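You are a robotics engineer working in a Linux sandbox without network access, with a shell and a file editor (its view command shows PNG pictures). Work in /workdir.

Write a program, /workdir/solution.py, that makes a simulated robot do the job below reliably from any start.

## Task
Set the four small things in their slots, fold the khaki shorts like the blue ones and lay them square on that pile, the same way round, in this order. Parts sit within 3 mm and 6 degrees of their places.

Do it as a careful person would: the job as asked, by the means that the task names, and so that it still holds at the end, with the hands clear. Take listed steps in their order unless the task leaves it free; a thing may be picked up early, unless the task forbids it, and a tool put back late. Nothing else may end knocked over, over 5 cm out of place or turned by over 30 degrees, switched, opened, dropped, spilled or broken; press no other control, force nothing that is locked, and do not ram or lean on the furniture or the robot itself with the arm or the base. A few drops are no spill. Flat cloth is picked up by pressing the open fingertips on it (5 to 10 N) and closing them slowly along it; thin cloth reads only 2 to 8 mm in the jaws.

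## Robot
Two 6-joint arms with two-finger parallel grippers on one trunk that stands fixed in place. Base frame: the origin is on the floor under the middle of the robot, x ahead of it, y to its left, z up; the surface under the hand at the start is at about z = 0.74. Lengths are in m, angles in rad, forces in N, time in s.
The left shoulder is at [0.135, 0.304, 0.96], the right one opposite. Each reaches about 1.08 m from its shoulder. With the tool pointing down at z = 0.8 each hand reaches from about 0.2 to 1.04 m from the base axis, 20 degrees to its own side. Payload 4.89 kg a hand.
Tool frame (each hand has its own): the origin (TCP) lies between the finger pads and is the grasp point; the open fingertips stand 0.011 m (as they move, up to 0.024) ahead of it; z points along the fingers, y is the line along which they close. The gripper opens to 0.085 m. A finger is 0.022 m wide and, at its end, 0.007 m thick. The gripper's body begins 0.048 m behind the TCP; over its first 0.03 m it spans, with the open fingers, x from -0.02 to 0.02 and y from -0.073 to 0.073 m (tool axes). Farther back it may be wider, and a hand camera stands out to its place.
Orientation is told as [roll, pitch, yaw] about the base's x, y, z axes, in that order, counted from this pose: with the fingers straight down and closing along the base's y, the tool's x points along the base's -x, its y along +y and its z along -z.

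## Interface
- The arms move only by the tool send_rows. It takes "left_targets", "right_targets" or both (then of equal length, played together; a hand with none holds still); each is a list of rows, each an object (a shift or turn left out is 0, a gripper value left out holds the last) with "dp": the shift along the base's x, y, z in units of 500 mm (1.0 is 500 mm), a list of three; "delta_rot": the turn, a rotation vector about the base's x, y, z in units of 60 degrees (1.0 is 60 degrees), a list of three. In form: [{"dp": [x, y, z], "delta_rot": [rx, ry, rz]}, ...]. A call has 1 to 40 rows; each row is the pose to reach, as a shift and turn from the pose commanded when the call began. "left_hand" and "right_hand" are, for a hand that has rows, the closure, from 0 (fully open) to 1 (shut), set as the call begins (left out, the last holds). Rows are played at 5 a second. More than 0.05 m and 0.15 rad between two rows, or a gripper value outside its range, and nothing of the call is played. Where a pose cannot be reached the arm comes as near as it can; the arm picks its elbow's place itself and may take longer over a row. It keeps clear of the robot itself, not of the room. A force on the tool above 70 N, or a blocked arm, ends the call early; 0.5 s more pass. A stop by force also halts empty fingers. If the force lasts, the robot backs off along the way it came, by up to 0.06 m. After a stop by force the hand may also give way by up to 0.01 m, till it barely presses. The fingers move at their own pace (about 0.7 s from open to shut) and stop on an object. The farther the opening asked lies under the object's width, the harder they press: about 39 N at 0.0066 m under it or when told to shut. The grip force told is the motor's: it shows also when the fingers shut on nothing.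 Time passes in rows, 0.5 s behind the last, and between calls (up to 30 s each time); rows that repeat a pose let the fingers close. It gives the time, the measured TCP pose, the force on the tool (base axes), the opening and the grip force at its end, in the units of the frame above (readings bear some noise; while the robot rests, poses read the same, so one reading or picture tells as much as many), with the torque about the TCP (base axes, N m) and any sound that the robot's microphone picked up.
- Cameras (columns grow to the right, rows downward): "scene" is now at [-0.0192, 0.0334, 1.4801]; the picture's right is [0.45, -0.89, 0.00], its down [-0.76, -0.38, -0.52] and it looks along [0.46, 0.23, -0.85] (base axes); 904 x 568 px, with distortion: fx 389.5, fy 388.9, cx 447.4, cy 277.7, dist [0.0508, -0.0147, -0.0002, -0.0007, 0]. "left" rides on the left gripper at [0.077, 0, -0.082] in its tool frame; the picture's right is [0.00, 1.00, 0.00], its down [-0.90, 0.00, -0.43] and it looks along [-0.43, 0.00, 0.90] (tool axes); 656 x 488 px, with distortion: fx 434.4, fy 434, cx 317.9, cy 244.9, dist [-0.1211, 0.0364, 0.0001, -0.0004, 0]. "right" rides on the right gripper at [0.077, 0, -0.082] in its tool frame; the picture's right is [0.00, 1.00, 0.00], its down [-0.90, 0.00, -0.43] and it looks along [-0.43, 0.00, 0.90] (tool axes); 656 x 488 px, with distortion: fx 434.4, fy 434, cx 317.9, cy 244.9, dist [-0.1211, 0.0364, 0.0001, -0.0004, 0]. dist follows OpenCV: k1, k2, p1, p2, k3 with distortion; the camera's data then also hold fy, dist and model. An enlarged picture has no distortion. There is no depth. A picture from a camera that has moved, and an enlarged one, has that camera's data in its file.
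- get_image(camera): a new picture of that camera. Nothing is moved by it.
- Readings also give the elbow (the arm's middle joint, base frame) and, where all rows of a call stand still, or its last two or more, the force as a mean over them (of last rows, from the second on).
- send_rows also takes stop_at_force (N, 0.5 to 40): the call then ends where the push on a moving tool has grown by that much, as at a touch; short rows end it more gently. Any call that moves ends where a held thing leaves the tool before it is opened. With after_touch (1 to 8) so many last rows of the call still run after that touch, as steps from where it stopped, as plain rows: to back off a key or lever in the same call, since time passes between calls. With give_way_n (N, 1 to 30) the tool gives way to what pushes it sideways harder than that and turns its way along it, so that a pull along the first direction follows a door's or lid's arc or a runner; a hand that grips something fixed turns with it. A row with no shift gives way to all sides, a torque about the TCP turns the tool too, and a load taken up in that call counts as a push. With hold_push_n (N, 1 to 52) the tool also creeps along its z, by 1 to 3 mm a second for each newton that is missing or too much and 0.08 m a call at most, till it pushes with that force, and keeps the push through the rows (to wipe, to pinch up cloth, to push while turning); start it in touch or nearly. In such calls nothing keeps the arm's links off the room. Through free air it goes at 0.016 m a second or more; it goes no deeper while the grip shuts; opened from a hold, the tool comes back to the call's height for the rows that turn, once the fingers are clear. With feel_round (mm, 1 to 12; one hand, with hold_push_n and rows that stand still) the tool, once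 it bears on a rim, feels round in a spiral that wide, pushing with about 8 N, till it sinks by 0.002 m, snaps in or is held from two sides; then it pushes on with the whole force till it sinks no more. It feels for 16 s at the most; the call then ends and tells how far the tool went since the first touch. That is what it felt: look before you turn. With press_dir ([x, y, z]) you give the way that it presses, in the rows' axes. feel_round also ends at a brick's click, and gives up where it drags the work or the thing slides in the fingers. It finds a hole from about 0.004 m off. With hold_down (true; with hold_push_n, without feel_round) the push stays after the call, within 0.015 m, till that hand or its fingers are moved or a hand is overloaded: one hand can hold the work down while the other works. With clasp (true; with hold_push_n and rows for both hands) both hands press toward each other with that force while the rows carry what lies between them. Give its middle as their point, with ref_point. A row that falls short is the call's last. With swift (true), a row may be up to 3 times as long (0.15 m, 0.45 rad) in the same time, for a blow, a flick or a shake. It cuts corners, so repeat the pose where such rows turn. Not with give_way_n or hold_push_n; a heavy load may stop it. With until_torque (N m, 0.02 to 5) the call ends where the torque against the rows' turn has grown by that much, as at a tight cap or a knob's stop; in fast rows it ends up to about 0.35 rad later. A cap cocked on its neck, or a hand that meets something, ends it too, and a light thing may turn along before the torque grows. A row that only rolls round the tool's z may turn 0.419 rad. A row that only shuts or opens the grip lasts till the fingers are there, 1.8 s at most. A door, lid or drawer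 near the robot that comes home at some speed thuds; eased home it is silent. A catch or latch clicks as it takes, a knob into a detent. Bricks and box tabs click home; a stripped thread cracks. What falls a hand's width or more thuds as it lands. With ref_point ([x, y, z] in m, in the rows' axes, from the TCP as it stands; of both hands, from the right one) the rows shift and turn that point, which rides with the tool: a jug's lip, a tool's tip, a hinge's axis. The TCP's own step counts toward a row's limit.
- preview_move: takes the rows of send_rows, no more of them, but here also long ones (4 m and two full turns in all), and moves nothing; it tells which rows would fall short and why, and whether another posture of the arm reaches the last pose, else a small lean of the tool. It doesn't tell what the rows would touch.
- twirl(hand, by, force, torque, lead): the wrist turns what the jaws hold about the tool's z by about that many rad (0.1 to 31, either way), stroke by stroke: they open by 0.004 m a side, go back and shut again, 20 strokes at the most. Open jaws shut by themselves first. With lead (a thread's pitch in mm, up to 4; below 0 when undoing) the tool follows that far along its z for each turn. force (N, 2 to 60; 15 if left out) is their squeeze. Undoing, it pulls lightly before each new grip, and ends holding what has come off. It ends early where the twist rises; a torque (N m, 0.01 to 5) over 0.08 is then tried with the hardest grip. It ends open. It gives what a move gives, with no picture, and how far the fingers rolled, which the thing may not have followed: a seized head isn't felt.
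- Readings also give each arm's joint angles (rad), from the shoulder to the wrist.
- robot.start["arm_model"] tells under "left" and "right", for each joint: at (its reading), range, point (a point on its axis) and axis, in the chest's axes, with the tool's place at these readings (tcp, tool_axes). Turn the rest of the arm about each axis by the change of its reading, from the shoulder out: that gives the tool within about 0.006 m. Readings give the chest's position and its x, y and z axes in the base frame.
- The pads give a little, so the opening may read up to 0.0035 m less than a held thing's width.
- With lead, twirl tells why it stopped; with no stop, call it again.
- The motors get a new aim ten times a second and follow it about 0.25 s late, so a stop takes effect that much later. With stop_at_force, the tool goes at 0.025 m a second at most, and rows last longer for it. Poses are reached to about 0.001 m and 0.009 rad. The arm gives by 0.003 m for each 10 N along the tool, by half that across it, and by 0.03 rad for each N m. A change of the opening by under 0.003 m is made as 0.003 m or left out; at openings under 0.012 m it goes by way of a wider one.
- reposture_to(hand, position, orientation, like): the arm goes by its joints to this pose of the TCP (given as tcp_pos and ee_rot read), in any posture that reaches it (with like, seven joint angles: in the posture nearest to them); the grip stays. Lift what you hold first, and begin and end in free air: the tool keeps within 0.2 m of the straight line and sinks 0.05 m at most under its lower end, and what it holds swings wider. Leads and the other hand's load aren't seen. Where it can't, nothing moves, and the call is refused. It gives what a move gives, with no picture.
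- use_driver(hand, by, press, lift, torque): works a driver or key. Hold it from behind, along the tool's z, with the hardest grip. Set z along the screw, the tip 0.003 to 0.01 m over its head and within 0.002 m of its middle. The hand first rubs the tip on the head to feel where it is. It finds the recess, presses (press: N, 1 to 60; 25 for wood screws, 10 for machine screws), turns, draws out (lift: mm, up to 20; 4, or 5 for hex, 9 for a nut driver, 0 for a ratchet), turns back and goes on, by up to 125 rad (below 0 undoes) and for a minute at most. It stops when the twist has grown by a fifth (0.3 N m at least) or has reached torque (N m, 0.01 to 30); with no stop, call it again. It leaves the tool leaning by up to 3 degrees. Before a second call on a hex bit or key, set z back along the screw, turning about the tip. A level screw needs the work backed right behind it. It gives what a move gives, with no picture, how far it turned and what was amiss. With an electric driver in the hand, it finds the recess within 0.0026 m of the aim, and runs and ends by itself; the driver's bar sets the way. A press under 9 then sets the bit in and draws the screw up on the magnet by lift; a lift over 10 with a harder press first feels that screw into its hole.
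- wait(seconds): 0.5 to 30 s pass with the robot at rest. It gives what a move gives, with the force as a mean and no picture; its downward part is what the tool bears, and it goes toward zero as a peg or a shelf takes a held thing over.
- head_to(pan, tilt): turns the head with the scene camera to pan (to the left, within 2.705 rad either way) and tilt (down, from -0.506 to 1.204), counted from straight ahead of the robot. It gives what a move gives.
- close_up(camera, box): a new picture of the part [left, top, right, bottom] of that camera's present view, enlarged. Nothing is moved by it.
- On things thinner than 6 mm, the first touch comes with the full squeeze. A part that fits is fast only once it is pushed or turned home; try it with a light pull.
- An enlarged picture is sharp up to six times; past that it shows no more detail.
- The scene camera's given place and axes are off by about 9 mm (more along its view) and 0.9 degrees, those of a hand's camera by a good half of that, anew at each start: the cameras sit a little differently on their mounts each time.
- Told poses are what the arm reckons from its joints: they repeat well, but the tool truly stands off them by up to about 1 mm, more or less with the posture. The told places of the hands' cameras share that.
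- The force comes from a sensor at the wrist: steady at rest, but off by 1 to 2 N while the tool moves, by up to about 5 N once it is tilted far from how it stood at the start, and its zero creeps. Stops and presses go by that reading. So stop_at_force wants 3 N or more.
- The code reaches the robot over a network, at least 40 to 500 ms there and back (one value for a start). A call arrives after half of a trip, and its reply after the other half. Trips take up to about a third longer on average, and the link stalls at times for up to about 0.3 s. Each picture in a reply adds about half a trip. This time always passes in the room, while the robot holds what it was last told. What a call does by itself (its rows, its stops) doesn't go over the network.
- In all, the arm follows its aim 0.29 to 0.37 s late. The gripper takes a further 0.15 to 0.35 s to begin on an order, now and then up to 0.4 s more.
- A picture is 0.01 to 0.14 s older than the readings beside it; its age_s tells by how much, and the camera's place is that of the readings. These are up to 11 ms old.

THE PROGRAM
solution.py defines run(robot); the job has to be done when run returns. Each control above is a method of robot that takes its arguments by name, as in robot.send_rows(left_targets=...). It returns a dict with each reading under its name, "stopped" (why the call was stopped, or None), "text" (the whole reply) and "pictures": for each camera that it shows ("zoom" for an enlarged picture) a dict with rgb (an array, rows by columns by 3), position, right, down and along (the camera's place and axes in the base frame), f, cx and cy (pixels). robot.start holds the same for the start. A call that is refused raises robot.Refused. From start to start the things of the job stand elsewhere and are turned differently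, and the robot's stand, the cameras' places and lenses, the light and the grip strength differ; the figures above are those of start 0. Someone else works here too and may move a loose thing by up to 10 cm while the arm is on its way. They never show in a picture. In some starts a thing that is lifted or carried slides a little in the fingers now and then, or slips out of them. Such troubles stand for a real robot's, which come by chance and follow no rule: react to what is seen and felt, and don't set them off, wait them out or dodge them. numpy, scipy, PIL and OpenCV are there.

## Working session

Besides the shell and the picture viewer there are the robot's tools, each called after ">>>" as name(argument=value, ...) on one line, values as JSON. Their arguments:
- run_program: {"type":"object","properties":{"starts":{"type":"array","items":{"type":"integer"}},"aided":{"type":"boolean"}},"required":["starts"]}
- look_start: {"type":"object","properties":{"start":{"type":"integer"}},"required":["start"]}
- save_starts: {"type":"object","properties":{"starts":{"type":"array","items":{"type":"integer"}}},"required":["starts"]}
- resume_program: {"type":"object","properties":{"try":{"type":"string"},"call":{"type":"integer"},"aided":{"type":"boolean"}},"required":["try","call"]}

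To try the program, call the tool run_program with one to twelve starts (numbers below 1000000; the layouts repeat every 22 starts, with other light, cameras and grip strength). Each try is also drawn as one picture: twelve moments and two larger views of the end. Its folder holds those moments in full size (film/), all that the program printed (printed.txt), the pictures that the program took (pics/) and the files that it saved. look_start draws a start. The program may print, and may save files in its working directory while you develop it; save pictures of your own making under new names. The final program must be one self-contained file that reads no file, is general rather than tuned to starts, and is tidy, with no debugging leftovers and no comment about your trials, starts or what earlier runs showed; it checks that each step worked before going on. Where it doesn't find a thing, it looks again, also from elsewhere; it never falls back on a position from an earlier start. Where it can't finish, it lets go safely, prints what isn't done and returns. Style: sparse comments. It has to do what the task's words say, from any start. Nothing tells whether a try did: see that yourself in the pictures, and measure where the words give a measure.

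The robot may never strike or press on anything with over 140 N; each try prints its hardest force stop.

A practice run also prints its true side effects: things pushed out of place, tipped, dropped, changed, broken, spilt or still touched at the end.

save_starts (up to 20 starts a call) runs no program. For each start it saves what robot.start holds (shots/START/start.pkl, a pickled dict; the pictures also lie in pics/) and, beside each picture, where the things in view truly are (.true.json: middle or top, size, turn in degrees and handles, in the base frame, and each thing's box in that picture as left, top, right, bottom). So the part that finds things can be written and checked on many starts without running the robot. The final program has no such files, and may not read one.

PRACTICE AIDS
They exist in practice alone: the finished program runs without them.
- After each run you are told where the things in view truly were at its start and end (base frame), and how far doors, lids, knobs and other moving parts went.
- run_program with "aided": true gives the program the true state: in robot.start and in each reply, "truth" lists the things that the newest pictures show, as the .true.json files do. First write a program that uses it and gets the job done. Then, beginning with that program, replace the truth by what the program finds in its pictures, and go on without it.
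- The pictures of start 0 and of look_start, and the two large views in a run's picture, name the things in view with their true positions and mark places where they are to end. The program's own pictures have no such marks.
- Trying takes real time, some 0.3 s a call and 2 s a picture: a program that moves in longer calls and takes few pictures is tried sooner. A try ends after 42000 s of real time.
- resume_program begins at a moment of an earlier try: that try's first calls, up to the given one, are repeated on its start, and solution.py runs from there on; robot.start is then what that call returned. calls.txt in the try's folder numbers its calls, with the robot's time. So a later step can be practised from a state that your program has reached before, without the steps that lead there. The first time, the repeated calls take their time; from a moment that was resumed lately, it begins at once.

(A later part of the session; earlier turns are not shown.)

```bash
cd /workdir && ls && wc -l src/*.py dev/*.py && cat src/a_core.py
```

```text
build.py
dev
pics
runs
shots
solution.py
src
start0
   209 src/a_core.py
    79 src/b_vision.py
   180 src/c_partsee.py
   238 src/d_parts.py
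   126 src/e_clothsee.py
   396 src/f_shorts.py
     4 src/m_none.py
    10 src/m_parts.py
    23 src/m_prev.py
    18 src/z_dev.py
    13 dev/c1.py
    20 dev/c2.py
    14 dev/c3.py
    19 dev/c4.py
    22 dev/c5.py
     8 dev/c6.py
    15 dev/c7.py
   242 dev/cloth.py
    12 dev/data.py
   283 dev/exp10.py
   259 dev/exp9.py
    12 dev/h1.py
    21 dev/h2.py
   182 dev/jit.py
    34 dev/kin.py
   174 dev/lib.py
    19 dev/mont.py
    33 dev/mv.py
   276 dev/per.py
    21 dev/rp.py
   296 dev/sim.py
   818 dev/sol.py
    22 dev/t10.py
    29 dev/t10b.py
    22 dev/t9.py
     6 dev/v1.py
    28 dev/vis.py
    25 dev/x1.py
    20 dev/x10.py
    18 dev/x11.py
    10 dev/x12.py
    21 dev/x13.py
    14 dev/x14.py
    28 dev/x15.py
    10 dev/x16.py
    12 dev/x17.py
    14 dev/x2.py
    30 dev/x3.py
    29 dev/x4.py
    25 dev/x5.py
    20 dev/x6.py
    37 dev/x7.py
    15 dev/x8.py
    26 dev/x9.py
    31 dev/xs.py
  4568 total
"""Seats four small parts in their caddy, then folds the khaki shorts and lays them on the blue pile."""
from itertools import product

import cv2
import numpy as np
from scipy.ndimage import label
from scipy.optimize import least_squares
from scipy.spatial.transform import Rotation as Rot

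HANDS = ("left", "right")
SIDE = {"left": 1, "right": -1}
OTHER = {"left": "right", "right": "left"}
SHOULDER = {"left": np.array([0.06, 0.42, 0.96]), "right": np.array([0.06, -0.42, 0.96])}
DOWN = np.diag([-1.0, 1.0, -1.0])
UP = np.array([0.0, 0.0, 1.0])
LENS = np.array([0.077, 0, -0.082])
LENS_AXES = np.array([[0, -0.902, -0.431], [1, 0, 0], [0, -0.431, 0.902]])
FAST = dict(step=0.12, swing=0.36)
TABLE = 0.74


class Trouble(Exception):
    pass


# ---------------------------------------------------------------- geometry

def unit(v):
    return np.asarray(v) / np.linalg.norm(v)


def rot2(a):
    return np.array([[np.cos(a), -np.sin(a)], [np.sin(a), np.cos(a)]])


def heading(v):
    return np.arctan2(v[1], v[0])


def at(xy, z):
    return np.array([xy[0], xy[1], z])


def turn(v):
    return Rot.from_rotvec(v).as_matrix()


def spin(a):
    return turn([0, 0, a])


def rotvec(R):
    return Rot.from_matrix(R).as_rotvec()


def angle(Ra, Rb):
    return np.linalg.norm(rotvec(Rb @ Ra.T))


def blend(Ra, Rb, s):
    return turn(rotvec(Rb @ Ra.T) * s) @ Ra


def aim(azimuth, tilt=0.0, roll=0.0):
    """Tool axes with the fingers tilted from straight down toward an azimuth."""
    return spin(azimuth) @ turn([0, -tilt, 0]) @ DOWN @ spin(roll)


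def fingertip(width):
    return np.interp(width, [0.02, 0.043, 0.06, 0.075, 0.085], [0.025, 0.0235, 0.0205, 0.016, 0.012])


def closure(width):
    return float(np.clip(1 - width / 0.085, 0, 1))


def posture(h, p, R):
    """The arm's stretch (0.817 at most), azimuth and last joint's angle at a pose."""
    w = np.asarray(p) - 0.242 * R[:, 2] - SHOULDER[h]
    azimuth = heading(w) + SIDE[h] * np.arcsin(min(1, 0.134 / np.hypot(w[0], w[1])))
    axis = unit(np.cross(R[:, 2], [-np.sin(azimuth), np.cos(azimuth), 1e-6]))
    w = w - 0.1 * axis
    return np.hypot(w[:2] @ rot2(azimuth)[:, 0], w[2]), azimuth, np.arctan2(np.cross(axis, R[:, 0]) @ R[:, 2], -axis @ R[:, 0])


def outward(azimuth, a):
    return turn(a * np.array([np.sin(azimuth), -np.cos(azimuth), 0]))


def leaned(h, p, R):
    """R, leaned outward as far as the arm needs to reach p."""
    azimuth = posture(h, p, R)[1]
    return min((outward(azimuth, a) @ R for a in np.arange(0, 1.5, 0.04)), key=lambda Q: max(0.8, posture(h, p, Q)[0]))


def pitched(h, p, R):
    """R, turned about the line along which the jaws close as far as the arm needs to reach p."""
    return min((R @ turn([0, a, 0]) for a in sorted(np.arange(-0.8, 0.81, 0.04), key=abs)), key=lambda Q: max(0.8, posture(h, p, Q)[0]))


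def nearest(h, p, R, limit=0.803):
    """The pose, leaned and then drawn in toward the shoulder till the arm reaches it."""
    Q = leaned(h, p, R)
    while posture(h, p, Q)[0] > limit:
        p = p - 0.002 * unit(at(p - SHOULDER[h], 0))
    return p, Q


def reaches(h, p, R):
    stretch, _, wrist = posture(h, p, R)
    return 0.2 < stretch <= 0.803 and abs(wrist) < 2.8


def eye(h, target, distance, swivel=0.0, slant=0.44):
    """A pose from which the hand's camera looks at a point."""
    azimuth = heading(target - SHOULDER[h])
    poses = []
    for a in np.arange(0, 1.2, 0.04):
        R = outward(azimuth, a) @ aim(azimuth + swivel, slant - 0.44)
        poses.append((target - R @ (LENS + distance * LENS_AXES[:, 2]), R))
    return min(poses, key=lambda pose: max(0.79, posture(h, *pose)[0]))


def parked(h):
    return np.array([0.42, 0.6 * SIDE[h], 1.13]), aim(0.3 * SIDE[h])


# ---------------------------------------------------------------- the robot

class Bot:
    def __init__(self, robot):
        self.robot = robot
        self.state = dict(robot.start)
        self.pose = {h: self.measured(h) for h in HANDS}
        self.mount = {camera: np.zeros(6) for camera in HANDS + ("scene",)}

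    def measured(self, h):
        return np.array(self.state[h + "_tcp_pos"], float), Rot.from_euler("xyz", self.state[h + "_ee_rot"]).as_matrix() @ DOWN

    def width(self, h):
        return self.state[h + "_width"]

    def call(self, name, **args):
        self.state.update(getattr(self.robot, name)(**args))
        return self.state

    def look(self, camera):
        view = View(self.call("get_image", camera=camera)["pictures"][camera], self.mount[camera])
        if camera in HANDS:
            view.hidden = jaws(view, self.width(camera))
        trace(self, "pic", camera)  # dev
        return view

    def rows(self, h, start, goal, step, swing, least=1):
        """Poses from start to goal; a long roll goes the way that the last joint allows."""
        (p, R), (q, Q) = start, goal
        a, b = posture(h, p, R)[2], posture(h, q, Q)[2]
        if abs(b - a) < 2.5:
            a = b = 0
        R, Q = R @ spin(a), Q @ spin(b)
        n = int(max(least, np.ceil(max(np.linalg.norm(q - p) / step, (angle(R, Q) + abs(b - a)) / swing) - 1e-6)))
        return [(p + (q - p) * s, blend(R, Q, s) @ spin(-a - (b - a) * s)) for s in np.arange(1, n + 1) / n]

    def move(self, *stops, step=0.045, swing=0.14, rows=1, rest=0, grip=None, **options):
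        """Takes the hands through the stops, each a dict of poses. Returns why it was stopped, if it was."""
        paths = {h: [self.pose[h]] for h in HANDS if h in stops[0]}
        for stop in stops:
            legs = lambda n: {h: self.rows(h, paths[h][-1], stop[h], step, swing, n) for h in paths}
            for h, leg in legs(max(map(len, legs(stop.get("rows", rows)).values()))).items():
                paths[h] += leg
        return self.play({h: path[1:] + path[-1:] * rest for h, path in paths.items()}, grip, **options)

    def row(self, h, p, R):
        p0, R0 = self.pose[h]
        return {"dp": ((p - p0) / 0.5).tolist(), "delta_rot": (rotvec(R @ R0.T) / (np.pi / 3)).tolist()}

    def clear(self, h, p, R):
        """Whether the arm gets to a pose without meeting the robot itself."""
        row = self.row(h, p, R @ spin(posture(h, p, R)[2]))
        return "would meet" not in self.robot.preview_move(**{h + "_targets": [row]})["text"]

    def play(self, paths, grip=None, **options):
        while all(paths.values()):
            count = min(next((i for i, (_, R) in enumerate(path[:40]) if angle(self.pose[h][1], R) > 2.8), 40) for h, path in paths.items())
            args = {h + "_hand": closure(width) for h, width in (grip or {}).items()}
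            for h, path in paths.items():
                args[h + "_targets"] = [self.row(h, *pose) for pose in path[:count]]
                if any(np.linalg.norm(p - q) > 0.049 or angle(Q, R) > 0.147 for (q, Q), (p, R) in zip([self.pose[h]] + path, path[:count])):
                    args["swift"] = True
            stopped = self.call("send_rows", **args, **options)["stopped"]
            for h, path in paths.items():
                goal, got = path[:count][-1], self.measured(h)
                astray = np.linalg.norm(goal[0] - got[0]) > 0.008 or angle(goal[1], got[1]) > 0.08
                self.pose[h] = got if stopped or astray or "hold_push_n" in options else goal
                if astray and not stopped and not options: trace(self, "ASTRAY", h, goal[0], angle(goal[1], got[1]))  # dev
            if stopped:
                if "stop_at_force" not in options: trace(self, "STOPPED")  # dev
                return stopped
            paths, grip = {h: path[count:] for h, path in paths.items()}, None
        return None

    def go(self, h, *poses, grip=None, **options):
        return self.move(*({h: pose} for pose in poses), grip=None if grip is None else {h: grip}, **options)

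    def shifted(self, h, by):
        return self.pose[h][0] + by, self.pose[h][1]

    def jaw(self, h, width, **options):
        return self.go(h, self.pose[h], grip=width, rows=3, **options)
```

```bash
cd /workdir && cat src/b_vision.py src/e_clothsee.py
```

```text
# ---------------------------------------------------------------- pictures

class View:
    """A picture with its camera; mount is the camera's own error (shift, rotation vector)."""

    def __init__(self, pic, mount=np.zeros(6)):
        self.rgb = np.ascontiguousarray(pic["rgb"])
        self.K = np.array([[pic["f"], 0, pic["cx"]], [0, pic.get("fy", pic["f"]), pic["cy"]], [0, 0, 1.0]])
        self.dist = np.array(pic.get("dist", np.zeros(5)), float)
        self.told = np.array(pic["position"], float), Rot.from_matrix(np.c_[pic["right"], pic["down"], pic["along"]]).as_matrix()
        self.hidden = np.zeros(self.rgb.shape[:2], bool)
        self.seat(mount)

    def seat(self, mount):
        self.pos, self.R = self.told[0] + self.told[1] @ mount[:3], self.told[1] @ turn(mount[3:])
        return self

    def project(self, X):
        V = (np.asarray(X, float) - self.pos) @ self.R
        xy = V[..., :2] / np.maximum(V[..., 2:], 1e-3)
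        r2 = np.minimum((xy ** 2).sum(-1, keepdims=True), 2.5)
        return xy * (1 + self.dist[0] * r2 + self.dist[1] * r2 ** 2) * self.K.diagonal()[:2] + self.K[:2, 2]

    def sights(self, px):
        xy = cv2.undistortPoints(np.asarray(px, float).reshape(-1, 1, 2), self.K, self.dist)[:, 0]
        d = np.c_[xy, np.ones(len(xy))]
        return d / np.linalg.norm(d, axis=1, keepdims=True)

    def rays(self, px):
        return self.sights(px) @ self.R.T

    def plane(self, px, z):
        d = self.rays(px)
        return self.pos + d * ((z - self.pos[2]) / d[:, 2])[:, None]

    def sample(self, X, image=None):
        uv = self.project(X).astype(np.float32)
        return cv2.remap(self.rgb if image is None else image, uv[..., 0], uv[..., 1], cv2.INTER_LINEAR)


def grid(centre, half, z, res, yaw=0.0):
    """Points of a level patch, indexed along its x and y."""
    xs, ys = (np.arange(-round(h / res), round(h / res) + 1) * res for h in half)
    xy = np.stack(np.meshgrid(xs, ys, indexing="ij"), -1) @ rot2(yaw).T + centre[:2]
    return np.dstack([xy, np.full(xy.shape[:2], z)])


def box_distance(P, half):
    q = np.abs(P) - half
    return np.linalg.norm(np.maximum(q, 0), axis=-1) + np.minimum(q.max(-1), 0)


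def grey(rgb):
    return rgb.astype(np.float32) @ np.float32([0.2, 0.5, 0.3])


def logs(rgb, blur=1.0):
    return np.log(cv2.GaussianBlur(rgb.astype(np.float32), (0, 0), blur) + 3)


def disc(radius):
    return cv2.getStructuringElement(cv2.MORPH_ELLIPSE, (2 * radius + 1,) * 2)


def cover(view, pieces):
    drawn = np.zeros(view.rgb.shape[:2], np.uint8)
    for piece in pieces:
        cv2.fillConvexPoly(drawn, cv2.convexHull(view.project(piece).round().astype(np.int32)), 1)
    return drawn > 0


def jaws(view, width):
    """Pixels that the hand's own fingers may cover."""
    tip = fingertip(width) + 0.002
    pieces = [[[x, side * (width / 2 + y), z] for x in (-0.013, 0.013) for y in (-0.001, thick) for z in (-0.045, end)]
              for side in (-1, 1) for thick, end in ((0.01, tip), (0.034, tip - 0.025))]
    return cover(view, view.told[0] + (np.array(pieces) - LENS) @ LENS_AXES @ view.told[1].T)


# ---------------------------------------------------------------- seeing cloth

PILE_TOP = 0.772
# the shorts' half width against the distance below the waistband
WAIST, SEAM = 0.187, ([0, 0.04, 0.1, 0.16, 0.22, 0.27, 0.33, 0.475], [0.187, 0.187, 0.216, 0.243, 0.264, 0.277, 0.289, 0.31])
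# outline of folded shorts: x runs from the crease to the waistband, y toward the centre fold
FOLDED = np.array([[-0.136, 0.1525], [0.136, 0.1525], [0.136, -0.0345], [0.096, -0.0345], [0.067, -0.0485], [0.067, -0.1575], [-0.078, -0.1365], [-0.136, -0.1245]])


def greenness(view):
    """How much greener each pixel is than wood and wall, and which pixels are bluish."""
    L = logs(view.rgb, 1.2)
    green, warm = L @ np.float32([-1, 2, -1]), L[..., 0] - L[..., 2]
    lit = (L[..., 1] > np.log(22)) & ~view.hidden
    bluish = warm < np.percentile(warm[lit], 70) - 0.65
    return (green - np.percentile(green[lit & ~bluish], 25)) * (L[..., 1] > np.log(12)) * ~view.hidden, bluish


def tidy(mask, radius=2):
    return cv2.morphologyEx(cv2.morphologyEx(np.uint8(mask), cv2.MORPH_OPEN, disc(radius)), cv2.MORPH_CLOSE, disc(radius))


def biggest(mask, within=None):
    """The connected piece of a mask that has the most pixels (within a region), with its holes filled."""
    count, labels = cv2.connectedComponents(np.uint8(mask))
    votes = np.bincount(labels.ravel() if within is None else labels[within], minlength=count + 1)[1:]
    piece = np.uint8((labels == 1 + votes.argmax()) & (votes.max() > 0))
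    return cv2.drawContours(piece, cv2.findContours(piece, cv2.RETR_EXTERNAL, cv2.CHAIN_APPROX_NONE)[0], -1, 1, -1)


def khaki(view, board):
    """The shorts' pixels. The board (given by its corners) has nearly their hue, but is paler."""
    green, bluish = greenness(view)
    mask = (green > 0.115) & ~bluish
    behind = cover(view, [board]) if ((board - view.pos) @ view.R[:, 2] > 0.02).all() else np.zeros_like(mask)
    sure = cv2.erode(np.uint8(mask & ~behind), disc(4)) > 0
    light = cv2.GaussianBlur(grey(view.rgb), (0, 0), 1.2)
    if sure.sum() > 500:
        behind &= (light > 1.15 * np.percentile(light[sure], 80)) | (green < 0.8 * np.median(green[sure]))
    return tidy(mask & ~behind, 3)


def blue(view):
    green, bluish = greenness(view)
    return tidy(bluish & (green < -0.03), 3)


def polygon_distance(xy, corners):
    """Distance to a polygon's outline, below zero inside."""
    a, d = xy[..., None, :] - corners, np.roll(corners, -1, 0) - corners
    gap = np.linalg.norm(a - np.clip((a * d).sum(-1) / (d * d).sum(-1), 0, 1)[..., None] * d, axis=-1).min(-1)
    b = a - d
    winding = np.arctan2(a[..., 0] * b[..., 1] - a[..., 1] * b[..., 0], (a * b).sum(-1)).sum(-1)
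    return np.where(abs(winding) > 3, -gap, gap)


class Patch:
    """The outline of something flat that lies between two heights."""

    def __init__(self, view, mask, low, high):
        self.area = 0
        contours = cv2.findContours(mask, cv2.RETR_EXTERNAL, cv2.CHAIN_APPROX_NONE)[0]
        if contours and len(contours[0]) > 60:
            px = contours[0][::3, 0]
            free = cv2.erode(np.uint8(~view.hidden), disc(5), borderValue=0)[px[:, 1], px[:, 0]] > 0
            along = np.roll(px, -2, 0) - np.roll(px, 2, 0)
            xy, beside = (view.plane(q, high)[:, :2] for q in (px, px + along[:, ::-1] * [-0.2, 0.2]))
            facing = ((beside - xy) * (view.pos[:2] - xy)).sum(1) > 0
            xy[facing] = view.plane(px, low)[facing, :2]
            shape = cv2.moments(np.float32(1000 * xy))
            self.area, self.middle = shape["m00"] / 1e6, np.array([shape["m10"], shape["m01"]]) / max(shape["m00"], 1) / 1000
            self.ring, self.points, self.whole = xy, xy[free], free.mean() > 0.97

    def local(self, place):
        return (self.points - place[:2]) @ rot2(place[2])

    def fit(self, yaws):
        """Place (x, y, yaw) of the folded outline that suits the patch best, and the mean misfit."""
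        misfit = lambda p: polygon_distance(self.local(p)[::2], FOLDED)
        fits = [least_squares(misfit, [*(self.middle - rot2(a) @ [-0.012, 0.018]), a], x_scale=[0.01, 0.01, 0.1], loss="soft_l1", f_scale=0.004, max_nfev=20) for a in yaws]
        best = min(fits, key=lambda fit: fit.cost)
        return best.x, abs(best.fun).mean()

    def corner(self, near, a, b):
        """The corner near a point, between two edges that run from it in the directions a and b."""
        for _ in range(3):
            d = (self.points - near) @ np.c_[a, b]
            first = d[(abs(d[:, 0] - 0.03) < 0.018) & (abs(d[:, 1]) < 0.04), 1]
            second = d[(abs(d[:, 1] - 0.024) < 0.012) & (abs(d[:, 0]) < 0.05), 0]
            near = near + (np.median(first) * b if len(first) > 2 else 0) + (np.median(second) * a if len(second) > 2 else 0)
        return near if min(len(first), len(second)) > 2 and np.linalg.norm(self.points - near, axis=1).min() < 0.016 else None

    def waistband(self, yaw):
        """Left and right end of a waistband from which the shorts run in about the direction yaw."""
        v = np.arange(0.01, 0.09, 0.01)
        model = np.vstack([np.c_[np.zeros(21), np.linspace(-WAIST, WAIST, 21)]] + [np.c_[v, side * np.interp(v, *SEAM)] for side in (-1, 1)])
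        options = []
        for a in yaw + np.arange(-0.6, 0.61, 0.06):
            xy = self.points @ rot2(a)
            for middle in xy[xy[:, 0] < xy[:, 0].min() + 0.08][::2]:
                options.append((np.minimum(np.linalg.norm(middle + model[:, None] - xy[::2], axis=2).min(1), 0.035).mean(), a, rot2(a) @ middle))
        error, a, middle = min(options, key=lambda option: option[0])
        down, left = rot2(a).T
        ends = [self.corner(middle + side * WAIST * left, -side * left, down) for side in (1, -1)]
        return (*ends, error)


def hanging_tip(groups, axis, height, bite):
    """Middle of the hanging cloth a bite above its lowest point, from (view, mask) pairs grouped by viewpoint."""
    zs = height + np.arange(-0.09, 0.16, 0.005)
    X = np.stack([grid(axis, (0.16, 0.16), z, 0.005) for z in zs])
    flat = X.reshape(-1, X.shape[2], 3)
    solid = np.all([np.mean([view.sample(flat, mask) for view, mask in group], 0) > 0.5 for group in groups], 0).reshape(X.shape[:3])
    labels = label(solid)[0]
    if not solid.any():
        return None
    solid = labels == np.bincount(labels[solid]).argmax()
    low = np.flatnonzero(solid.sum((1, 2)) > 2)
    if len(low) < 12 or low[0] == 0:
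        return None
    top = low[0] + round(bite / 0.005)
    labels = label(solid[:top + 1])[0]
    lobe = labels == np.bincount(labels[low[0]][solid[low[0]]]).argmax()
    return at(X[:top + 1][lobe].mean(0), zs[top])
```

```bash
cd /workdir && cat src/f_shorts.py
```

```text
# ---------------------------------------------------------------- the shorts

TOP = np.array([0.62, 0.0, 1.64])
SPAN = 0.62
# heading of the folded shorts' diagonal toward the corner where the crease meets the centre fold
DIAGONAL = 2.31


def level(h, p, roll=0.0, tilt=1.57):
    """A pose with the fingers pointing forward and inward."""
    return np.array(p, float), aim(-0.7 * SIDE[h], tilt, SIDE[h] * roll)


def beside(h):
    return level(h, [0.52, 0.26 * SIDE[h], 1.08], 0, 1.3)


def across(v):
    return np.array([-v[1], v[0]])


class Shorts:
    """Opens the heap out in the air, halves it on the bench, folds it by laying it down and draws it onto the pile."""

    def __init__(self, bot, kit):
        self.bot, self.kit = bot, kit
        self.middle = kit.world([-0.078, 0], BOARD)[:2]
        self.front = kit.world([kit.edge, 0], 0)[0]
        self.board = np.array([kit.world([x, y], z) for x in (-0.233, 0.077) for y in (-0.12, 0.12) for z in (TABLE, RIM + 0.01)])
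        self.pile = None
        self.last = self.middle + [0, 0.45]

    # -- looking

    def overhead(self, h, xy, height, swivels=(0, 1.3, -1.3, 2.4, -2.4)):
        b = self.bot
        now = posture(h, *b.pose[h])[2]
        poses = [eye(h, at(xy, TABLE), height, swivel, 0) for swivel in swivels]
        cost = lambda pose: np.arccos(min(1, -(pose[1] @ LENS_AXES[:, 2])[2])) + 0.07 * abs(posture(h, *pose)[2] - now) + (not reaches(h, *pose))
        b.go(h, min(poses, key=cost), grip=0.085, **FAST)
        return b.look(h)

    def cloth(self, view, low=TABLE + 0.003, high=TABLE + 0.012):
        return Patch(view, biggest(khaki(view, self.board)), low, high)

    def find_pile(self):
        for offset in ((0.05, 0.88), (0.05, 0.5), (0.1, 1.25), (0.4, 0.85), (0.05, 0.1)):
            xy = self.middle + offset
            for _ in range(3):
                view = self.overhead("left", xy, 0.5)
                patch = Patch(view, biggest(blue(view)), TABLE + 0.004, PILE_TOP)
                if patch.area < 0.01:
                    break
                place, error = patch.fit(np.arange(8) * np.pi / 4)
                trace(self.bot, "pile", place, error, patch.area, patch.whole)  # dev
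                if error < 0.009 and abs(patch.area - 0.068) < 0.012 and np.linalg.norm(patch.middle - xy) < 0.12:
                    self.pile = np.array([*place[:2], heading(rot2(place[2])[:, 0])])
                    return
                xy = patch.middle
        raise Trouble("the blue pile wasn't found")

    def find(self):
        """The hand on whose side the shorts lie, and their outline."""
        b = self.bot
        for xy in [self.last] + [self.middle + offset for offset in ((-0.05, -0.28), (0, 0.45), (0.05, 0.88), (0.1, 0), (0.4, 0.45))]:
            for _ in range(3):
                h = "left" if xy[1] > self.middle[1] - 0.1 else "right"
                if np.linalg.norm(b.pose[OTHER[h]][0] - parked(OTHER[h])[0]) > 0.01:
                    b.go(OTHER[h], parked(OTHER[h]), grip=0.085, **FAST)
                patch = self.cloth(self.overhead(h, xy, 0.48), TABLE + 0.003, TABLE + 0.03)
                if patch.area < 0.008:
                    break
                if np.linalg.norm(patch.middle - xy) < 0.1:
                    return h, patch
                xy = patch.middle
        raise Trouble("the khaki shorts weren't found")

    # -- gripping

    def holds(self, h):
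        return 0.0008 < self.bot.width(h) < 0.02

    def check(self, *hands):
        if not all(map(self.holds, hands)):
            raise Trouble("the cloth isn't in the fingers")

    def pinch(self, h, xy, R, width, z=TABLE):
        b = self.bot
        p = at(xy, z) - fingertip(width) * R[:, 2]
        b.go(h, (p + 0.07 * UP, R), (p + 0.03 * UP, R), grip=width, rest=1, **FAST)
        b.go(h, (p - 0.008 * UP, R), stop_at_force=4)
        trace(b, "touch", h); peek(b, h)  # dev
        b.go(h, b.pose[h], grip=0, rows=3, hold_push_n=8, press_dir=[0, 0, -1])
        trace(b, "pinch", h)  # dev
        self.last = np.array(xy)

    def let_go(self, *hands, width=0.04, rise=0.0):
        b = self.bot
        b.move({**{h: b.pose[h] for h in hands}, "rows": 4}, {h: b.shifted(h, rise * UP - 0.07 * b.pose[h][1][:, 2]) for h in hands}, grip={h: width for h in hands}, step=0.03)

    def hoist(self, h):
        """Takes the cloth straight up, then to the middle, where the other hand can get at it."""
        b = self.bot
        p, R = b.pose[h]
        p = at(p, max(p[2], 1.3))
        stops = [{h: nearest(h, p, R, 0.78), "rows": 7}] if b.pose[h][0][2] < 1.2 else []
        b.move(*stops, {h: level(h, TOP, 1.57), "rows": 14}, **FAST)
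        b.go(OTHER[h], beside(OTHER[h]), grip=0.085, **FAST)
        trace(b, "hoisted", h)  # dev
        self.check(h)

    def pick_up(self):
        b = self.bot
        h, patch = self.find()
        inside = grid(patch.middle, (0.2, 0.2), 0, 0.015)[..., :2].reshape(-1, 2)
        far = np.linalg.norm(inside - SHOULDER[h][:2], axis=1)
        over_board = box_distance(inside - self.middle, np.array([0.145, 0.11])) < 0.04
        depth = -polygon_distance(inside, patch.ring[::3])
        xy = inside[(np.minimum(depth, 0.06) - 0.1 * np.linalg.norm(inside - patch.middle, axis=1) - np.maximum(far - 0.95, 0) * 0.5 - 0.05 * over_board).argmax()]
        R = pitched(h, at(xy, 0.81), aim(heading(xy - SHOULDER[h][:2])))
        on_pile = polygon_distance((xy - self.pile[:2]) @ rot2(self.pile[2]), FOLDED) < 0.03
        trace(b, "found", h, xy, patch.area, patch.middle)  # dev
        if patch.area < 0.055 and not on_pile:
            b.go(h, (at(xy, TABLE + 0.19), R), (at(xy, TABLE + 0.085), R), **FAST)
            b.jaw(h, 0, rest=1)
            trace(b, "grabbed", h)  # dev
        if not self.holds(h):
            self.pinch(h, xy, R, 0.06, RIM + 0.02 if on_pile or box_distance(xy - self.middle, np.array([0.145, 0.11])) < 0.04 else TABLE + 0.008)
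        self.check(h)
        return h

    # -- in the air

    def silhouette(self, x):
        """The hanging cloth as the head sees it, on an upright plane: a mask indexed by y and z, and its points."""
        view = self.bot.look("scene")
        X = np.stack(np.meshgrid(x, np.arange(-0.4, 0.401, 0.005), np.arange(0.85, 1.5, 0.005), indexing="ij"), -1)[0]
        return biggest(view.sample(X, khaki(view, self.board)), (abs(X[..., 1]) < 0.2) & (X[..., 2] > 1.15)) > 0, X

    def take_tip(self, h):
        """Takes the lowest corner of the cloth that hangs from the other hand."""
        b, axis = self.bot, TOP + [0.015, -0.01 * SIDE[OTHER[h]], 0]
        mask, X = self.silhouette(axis[0])
        if mask.sum() < 100:
            raise Trouble("no cloth hangs from the hand")
        height = max(0.97, X[mask][:, 2].min() + 0.02)
        for attempt in range(5):
            groups = []
            for azimuth in (1.3, 0.45):
                R = aim(-SIDE[h] * azimuth, 1.13)
                b.go(h, (at(axis, height) - R @ (LENS + 0.3 * LENS_AXES[:, 2]), R), grip=0.085, **FAST)
                groups.append([(view, khaki(view, self.board)) for view in [b.look(h) for _ in range(3)]])
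            tip = hanging_tip(groups, axis, height, 0.028)
            trace(b, "tip", h, tip, height)  # dev
            if tip is None:
                height = max(0.95, height + (-0.08, 0.16)[attempt % 2])
                continue
            p, R = level(h, tip)
            under = p - 0.062 * UP
            b.move({h: (under - 0.11 * R[:, 2], R)}, {h: (under, R)}, {h: (p, R), "rows": 3}, **FAST)
            b.jaw(h, 0, rest=1)
            trace(b, "took", h); peek(b, h)  # dev
            if self.holds(h):
                return
            b.go(h, (under, R), (under - 0.13 * R[:, 2], R), grip=0.085, rows=2, **FAST)
            self.check(OTHER[h])
            height = tip[2]
        raise Trouble("the hanging corner couldn't be caught")

    def wheel(self, upper, lower, sweep, length, middle, ends):
        """Swings the two hands about their middle, the upper one out to its own side."""
        b = self.bot
        (p, R), (q, Q) = b.pose[upper], b.pose[lower]
        start, stops = np.linalg.norm(p - q), []
        for s in np.arange(1, 15) / 14:
            arm = (start + (length - start) * min(1, 2.5 * s) - 0.03 * np.sin(np.pi * s)) / 2 * np.array([0, SIDE[upper] * np.sin(sweep * s), np.cos(sweep * s)])
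            arm += (1 - s) * (p - q - start * UP) / 2
            centre = (1 - s) * (p + q) / 2 + s * middle
            stops.append({upper: (centre + arm, blend(R, ends[upper], s)), lower: (centre - arm, blend(Q, ends[lower], s))})
        b.move(*stops, **FAST)
        self.check(lower)

    def swap(self, upper):
        """Brings the lower hand to the top; the upper one lets go at the bottom."""
        b, lower = self.bot, OTHER[upper]
        length = min(0.42, 0.9 * np.linalg.norm(b.pose[upper][0] - b.pose[lower][0]))
        self.wheel(upper, lower, 2.9, length, TOP - length / 2 * np.array([0, 0.24 * SIDE[lower], 0.97]), {upper: level(upper, TOP, 0, 0.9)[1], lower: level(lower, TOP, 1.57)[1]})
        away = b.shifted(upper, [0, 0.05 * SIDE[upper], 0] - 0.14 * b.pose[upper][1][:, 2])
        b.move({upper: b.pose[upper], "rows": 4}, {upper: away, "rows": 3}, {upper: beside(upper)}, grip={upper: 0.085}, **FAST)
        trace(b, "swapped", lower)  # dev
        self.check(lower)

    def spread(self, upper):
        """Holds the cloth out between the hands. Returns None if it hangs evenly from both hems, else the hand to keep it."""
        b, lower = self.bot, OTHER[upper]
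        length = np.linalg.norm(b.pose[upper][0] - b.pose[lower][0])
        self.wheel(upper, lower, np.pi / 2, min(SPAN, length - 0.02), np.array([0.58, 0, 1.55]), {h: aim(0, 0.9, 1.57 * SIDE[h]) for h in HANDS})
        self.check(upper)
        mask, X = self.silhouette(0.58)
        if mask.sum() < 100:
            raise Trouble("no cloth hangs from the hands")
        P = X[mask]
        bottom = P[P[:, 2] < P[:, 2].min() + 0.07, 1]
        trace(b, "spread", length, np.ptp(bottom), bottom.mean(), 1.55 - P[:, 2].min())  # dev
        if length > SPAN and np.ptp(bottom) > 0.24 and abs(bottom.mean()) < 0.075:
            return None
        return lower if length < SPAN else "right" if bottom.mean() > 0 else "left"

    def take_hems(self, holder):
        """Goes from lowest corner to lowest corner till each hand has the outer corner of a hem."""
        b = self.bot
        self.hoist(holder)
        for attempt in range(7):
            self.take_tip(OTHER[holder])
            if attempt in (0, 3) or np.linalg.norm(b.pose["left"][0] - b.pose["right"][0]) < 0.58:
                self.swap(holder)
                holder = OTHER[holder]
                continue
            holder = self.spread(holder)
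            if holder is None:
                return
            other = OTHER[holder]
            b.move({holder: level(holder, TOP + [0, 0.05 * SIDE[holder], 0], 1.57), other: level(other, [0.58, 0.25 * SIDE[other], 1.25], 0, 0.9)}, rows=10, **FAST)
            self.let_go(other, width=0.085)
            b.move({holder: level(holder, TOP, 1.57), other: beside(other)}, rows=7, **FAST)
        raise Trouble("the hems weren't found")

    # -- on the bench

    def lay_out(self):
        """Drags the shorts out flat beside the board, the waistband toward the robot."""
        b = self.bot
        x, y = max(0.5, self.front + 0.06), self.middle[1] + 0.41

        def both(dx, z, tilt, span=SPAN):
            swivel = {"left": 0, "right": 0.5 * tilt}
            return {h: nearest(h, np.array([x + dx, y + SIDE[h] * span / 2, z]), aim(swivel[h], tilt, 1.57 * SIDE[h] + swivel[h])) for h in HANDS}
        short = x + 0.325 - both(0.325, 0.94, 1.0)["right"][0][0]
        b.move({**both(-0.16, 1.26, 0.4), "rows": 14}, rest=2, **FAST)
        b.move(both(-0.13, 1.19, 0.4), both(-0.03, 1.12, 0.6), both(0.325 - short, 0.94 + min(short, 0.15), 1.0), both(0.39, 0.86, 1.0, 0.59), both(0.43, 0.8, 0.9, 0.57), step=0.04)
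        self.let_go(*HANDS, width=0.06, rise=0.08)
        b.go("right", (at([0.45, y - 0.5], 1.05), aim(0.6, 0.6)), **FAST)
        self.last = np.array([x + 0.12, y])
        trace(b, "laid")  # dev

    def halve(self):
        """Lays the waistband's left end on its right one. Returns the doubled band's folded end and open end."""
        b, h = self.bot, "left"
        patch = self.cloth(self.overhead(h, self.last, 0.48, [-heading(self.last - SHOULDER[h][:2])]), TABLE + 0.002, TABLE + 0.005)
        left, right, error = patch.waistband(0) if patch.area > 0.05 else (None, None, 1)
        trace(b, "waistband", left, right, error, patch.area)  # dev
        if left is None or right is None or error > 0.014 or not 0.33 < np.linalg.norm(right - left) < 0.4:
            raise Trouble("the waistband doesn't lie flat")
        u = unit(right - left)
        v = across(u)
        start, end = left + 0.022 * u + 0.013 * v, right + FOLD[0] * u + FOLD[1] * v
        grip = lambda s: aim(heading(v), 0, np.pi * (s - 0.5))
        self.pinch(h, start, grip(0), 0.048)
        self.check(h)
        radius = np.linalg.norm(end - start) / 2
        arc = lambda t: at(start + (end - start) * (1 - np.cos(t)) / 2 + FOLD[2] * radius * np.sin(t) * v, TABLE + 0.029 + FOLD[3] * radius * np.sin(t) + 0.008 * t / np.pi)
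        b.go(h, *((arc(np.pi * s), grip(s)) for s in np.arange(1, 17) / 16), swing=0.21)
        trace(b, "halved"); peek(b, h)  # dev
        self.check(h)
        self.let_go(h, width=0.03)
        middle = (left + right) / 2
        patch = self.cloth(self.overhead(h, middle + 0.1 * v + 0.09 * u, 0.38, [heading(v) - heading(middle - SHOULDER[h][:2])]), TABLE + 0.003, TABLE + 0.008)
        ends = [patch.corner(middle, u, v), patch.corner(right, -u, v)] if patch.area > 0.02 else [None]
        trace(b, "doubled", *ends, middle, right)  # dev
        if any(end is None for end in ends) or not 0.15 < np.linalg.norm(ends[1] - ends[0]) < 0.22:
            raise Trouble("the waistband isn't folded in half")
        return ends

    def take_band(self, fold, ends):
        """Pinches both ends of the doubled waistband and lifts the shorts. Returns how far apart the hands are."""
        b = self.bot
        u = unit(ends - fold)
        v = across(u)
        b.go("left", nearest("left", at(fold - 0.1 * u, 1.0), aim(heading(v), 0, 1.57)), **FAST)
        for h, xy in (("right", ends - 0.02 * u + 0.015 * v), ("left", fold + 0.018 * u + 0.015 * v)):
            self.pinch(h, xy, pitched(h, at(xy, 0.83), aim(heading(v), 0.15, 1.57 * SIDE[h])), 0.048)
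            self.check(h)
            b.go(h, b.shifted(h, 0.01 * UP))
        apart = np.linalg.norm(b.pose["left"][0] - b.pose["right"][0])
        x, y = min(fold[0] + 0.1, 0.62), min(fold[1], 0.36)
        b.move(self.band(at((fold + [x + 0.1, y]) / 2, 1.05), heading(v) / 2, apart), self.band(np.array([x, y, 1.29]), 0, apart), step=0.04)
        b.move(self.band(np.array([x, y, 1.29]), 0, min(apart + 0.02, 0.165)), step=0.002, stop_at_force=4)
        trace(b, "hanging", apart); peek(b, "scene")  # dev
        self.check(*HANDS)
        return np.linalg.norm(b.pose["left"][0] - b.pose["right"][0])

    def band(self, p, yaw, apart, tilt=0.0):
        """Poses of both hands with the doubled waistband, the left one at p."""
        return {h: nearest(h, p - at(rot2(yaw)[:, 1], 0) * apart * (h == "right"), aim(yaw, tilt, 1.57 * SIDE[h])) for h in HANDS}

    def fold(self, apart):
        """Lays the legs down, then the waist back over them."""
        b = self.bot
        corner, yaw = self.middle + [0.315, 0.375], -0.785
        if np.linalg.norm(corner + rot2(yaw) @ [-0.11, -0.17] - SHOULDER["right"][:2]) > SITE[0]:
            corner, yaw = np.array([max(0.5, self.front + 0.035), self.middle[1] - 0.135]), 0.0
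        stop = lambda x, z, tilt=0.0: self.band(at(corner + rot2(yaw) @ [x, -0.018], TABLE + z), yaw, apart, tilt)
        b.move({**stop(0.28, 0.53), "rows": 14}, rest=3, **FAST)
        trace(b, "over site", corner, yaw); peek(b, "scene")  # dev
        b.move(*(stop(*way) for way in SLAY), step=0.035)
        self.check(*HANDS)
        self.let_go(*HANDS)
        b.go("right", b.shifted("right", [-0.05, -0.1, 0.15]), parked("right"), grip=0.085, **FAST)
        self.last = corner + rot2(yaw) @ [0.136, -0.15]
        return yaw

    def pack(self, yaw, low, high):
        """Outline, place and faults of the folded shorts."""
        patch = self.cloth(self.overhead("left", self.last, 0.46), low, high)
        if patch.area < 0.03:
            raise Trouble("the folded shorts weren't seen")
        place, error = patch.fit([yaw])
        xy = patch.local(place)
        size = np.ptp(xy, axis=0) - np.ptp(FOLDED, axis=0)
        out = polygon_distance(xy, FOLDED)
        trace(self.bot, "pack", place, error, size, out.max(), out.min(), patch.area, patch.whole)  # dev
        return patch, place, max(abs(size).max(), out.max(), -0.6 * out.min())

    def carry(self, patch, place):
        """Draws the folded shorts by their thickest corner onto the pile; the board is crossed in the air."""
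        b, h = self.bot, "left"
        first, last = (rot2(yaw + DIAGONAL)[:, 0] for yaw in (place[2], self.pile[2]))
        corner = place[:2] + rot2(place[2]) @ FOLDED[0]
        corner += ((patch.points - corner) @ first).max() * first
        goal = self.pile[:2] + rot2(self.pile[2]) @ FOLDED[0] - PULL[0] * last

        def pose(xy, z, ahead, tilt=0.6):
            tilt *= np.clip((1.04 - np.linalg.norm(xy - SHOULDER[h][:2])) / 0.1, 0.15, 1)
            return nearest(h, at(xy, z), aim(heading(-ahead), tilt, -1.57), 0.811)
        xy = corner - 0.02 * first
        self.pinch(h, xy, pitched(h, at(xy, 0.83), aim(heading(-first), 0.2, -1.57)), 0.06, TABLE + 0.005)
        self.check(h)
        xy, low = b.pose[h][0][:2], PILE_TOP + PULL[1]
        if place[1] > self.middle[1] and np.linalg.norm(goal - xy) > 0.5:
            knots = np.array([xy - 0.24 * first, xy + 0.01 * first, goal - 0.46 * last, goal - 0.24 * last])
            path = []
            for t in np.arange(1, 25) / 24:
                ahead = unit(np.array([(1 - t) ** 2, 2 * t * (1 - t), t ** 2]) @ np.diff(knots, axis=0))
                axle = np.array([(1 - t) ** 3, 3 * t * (1 - t) ** 2, 3 * t ** 2 * (1 - t), t ** 3]) @ knots
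                path.append(pose(axle + 0.24 * ahead, np.interp(t, [0, 0.15, 0.7, 1], [0.775, low, low, PILE_TOP + 0.04]), ahead))
        else:
            b.go(h, pose(xy - 0.04 * first, 0.95, first, 0.3), pose(xy - 0.12 * first, 1.2, first, 0.2), step=0.035)
            trace(b, "pack up"); peek(b, "scene")  # dev
            b.go(h, pose(goal - 0.85 * last, 1.19, last, 0.2), rows=14, rest=3, **FAST)
            backs = np.arange(0.8, -0.01, -0.04)
            path = [pose(goal - a * last, np.interp(a, [0, 0.1, 0.4, 0.52, 0.68, 0.85], [PILE_TOP + 0.04, low, low, 0.89, 1.0, 1.19]), last, min(0.6, 1 - a)) for a in backs]
        b.go(h, *path, step=0.04)
        trace(b, "drawn", goal); peek(b, h)  # dev
        self.check(h)
        self.let_go(h, width=0.035, rise=0.03)
        self.last = self.pile[:2]

    def neat(self, slack):
        patch, place, fault = self.pack(self.pile[2], PILE_TOP + 0.002, PILE_TOP + 0.012)
        xy = patch.local(self.pile)
        edges = np.r_[xy.min(0) - FOLDED.min(0), xy.max(0) - FOLDED.max(0)]
        trace(self.bot, "edges", edges, place - self.pile)  # dev
        return fault < slack and abs(edges).max() < slack and abs(place[2] - self.pile[2]) < 5 * slack

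    def put_down(self):
        """Lets go of what the hands hold, low over the free part of the bench."""
        b = self.bot
        for h in ("right", "left"):
            if self.holds(h) and not self.holds(OTHER[h]) and b.pose[h][0][2] > 0.95:
                spot = np.array([max(0.5, self.front + 0.15), self.middle[1] + (0.45 if h == "left" else -0.27)])
                b.go(h, nearest(h, at(spot, b.pose[h][0][2]), b.pose[h][1]), nearest(h, at(spot, 0.9), aim(0, 0.6, SIDE[h])), step=0.04)
                self.last = spot
            self.let_go(h, width=0.085, rise=0.05)
            b.go(h, parked(h), **FAST)

    def attempt(self, slack):
        holder = next((h for h in HANDS if self.holds(h)), None)
        if holder and self.holds(OTHER[holder]):
            self.let_go(OTHER[holder], width=0.085, rise=0.05)
        self.take_hems(holder or self.pick_up())
        self.lay_out()
        yaw = self.fold(self.take_band(*self.halve()))
        patch, place, fault = self.pack(yaw, TABLE + 0.004, TABLE + 0.014)
        if fault > slack + 0.012:
            raise Trouble("the fold came out untidy")
        self.carry(patch, place)
        if not self.neat(slack):
            raise Trouble("the shorts don't lie neatly on the pile")


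FOLD = [-0.007, -0.007, 0.76, 0.34]
SITE = [1.01]
SLAY = [(0.26, 0.465), (0.165, 0.43), (0.05, 0.375), (-0.04, 0.315, -0.15), (-0.11, 0.26, -0.3), (0, 0.255), (0.11, 0.21), (0.195, 0.125), (0.24, 0.045)]
PULL = [0.025, 0.07]
```

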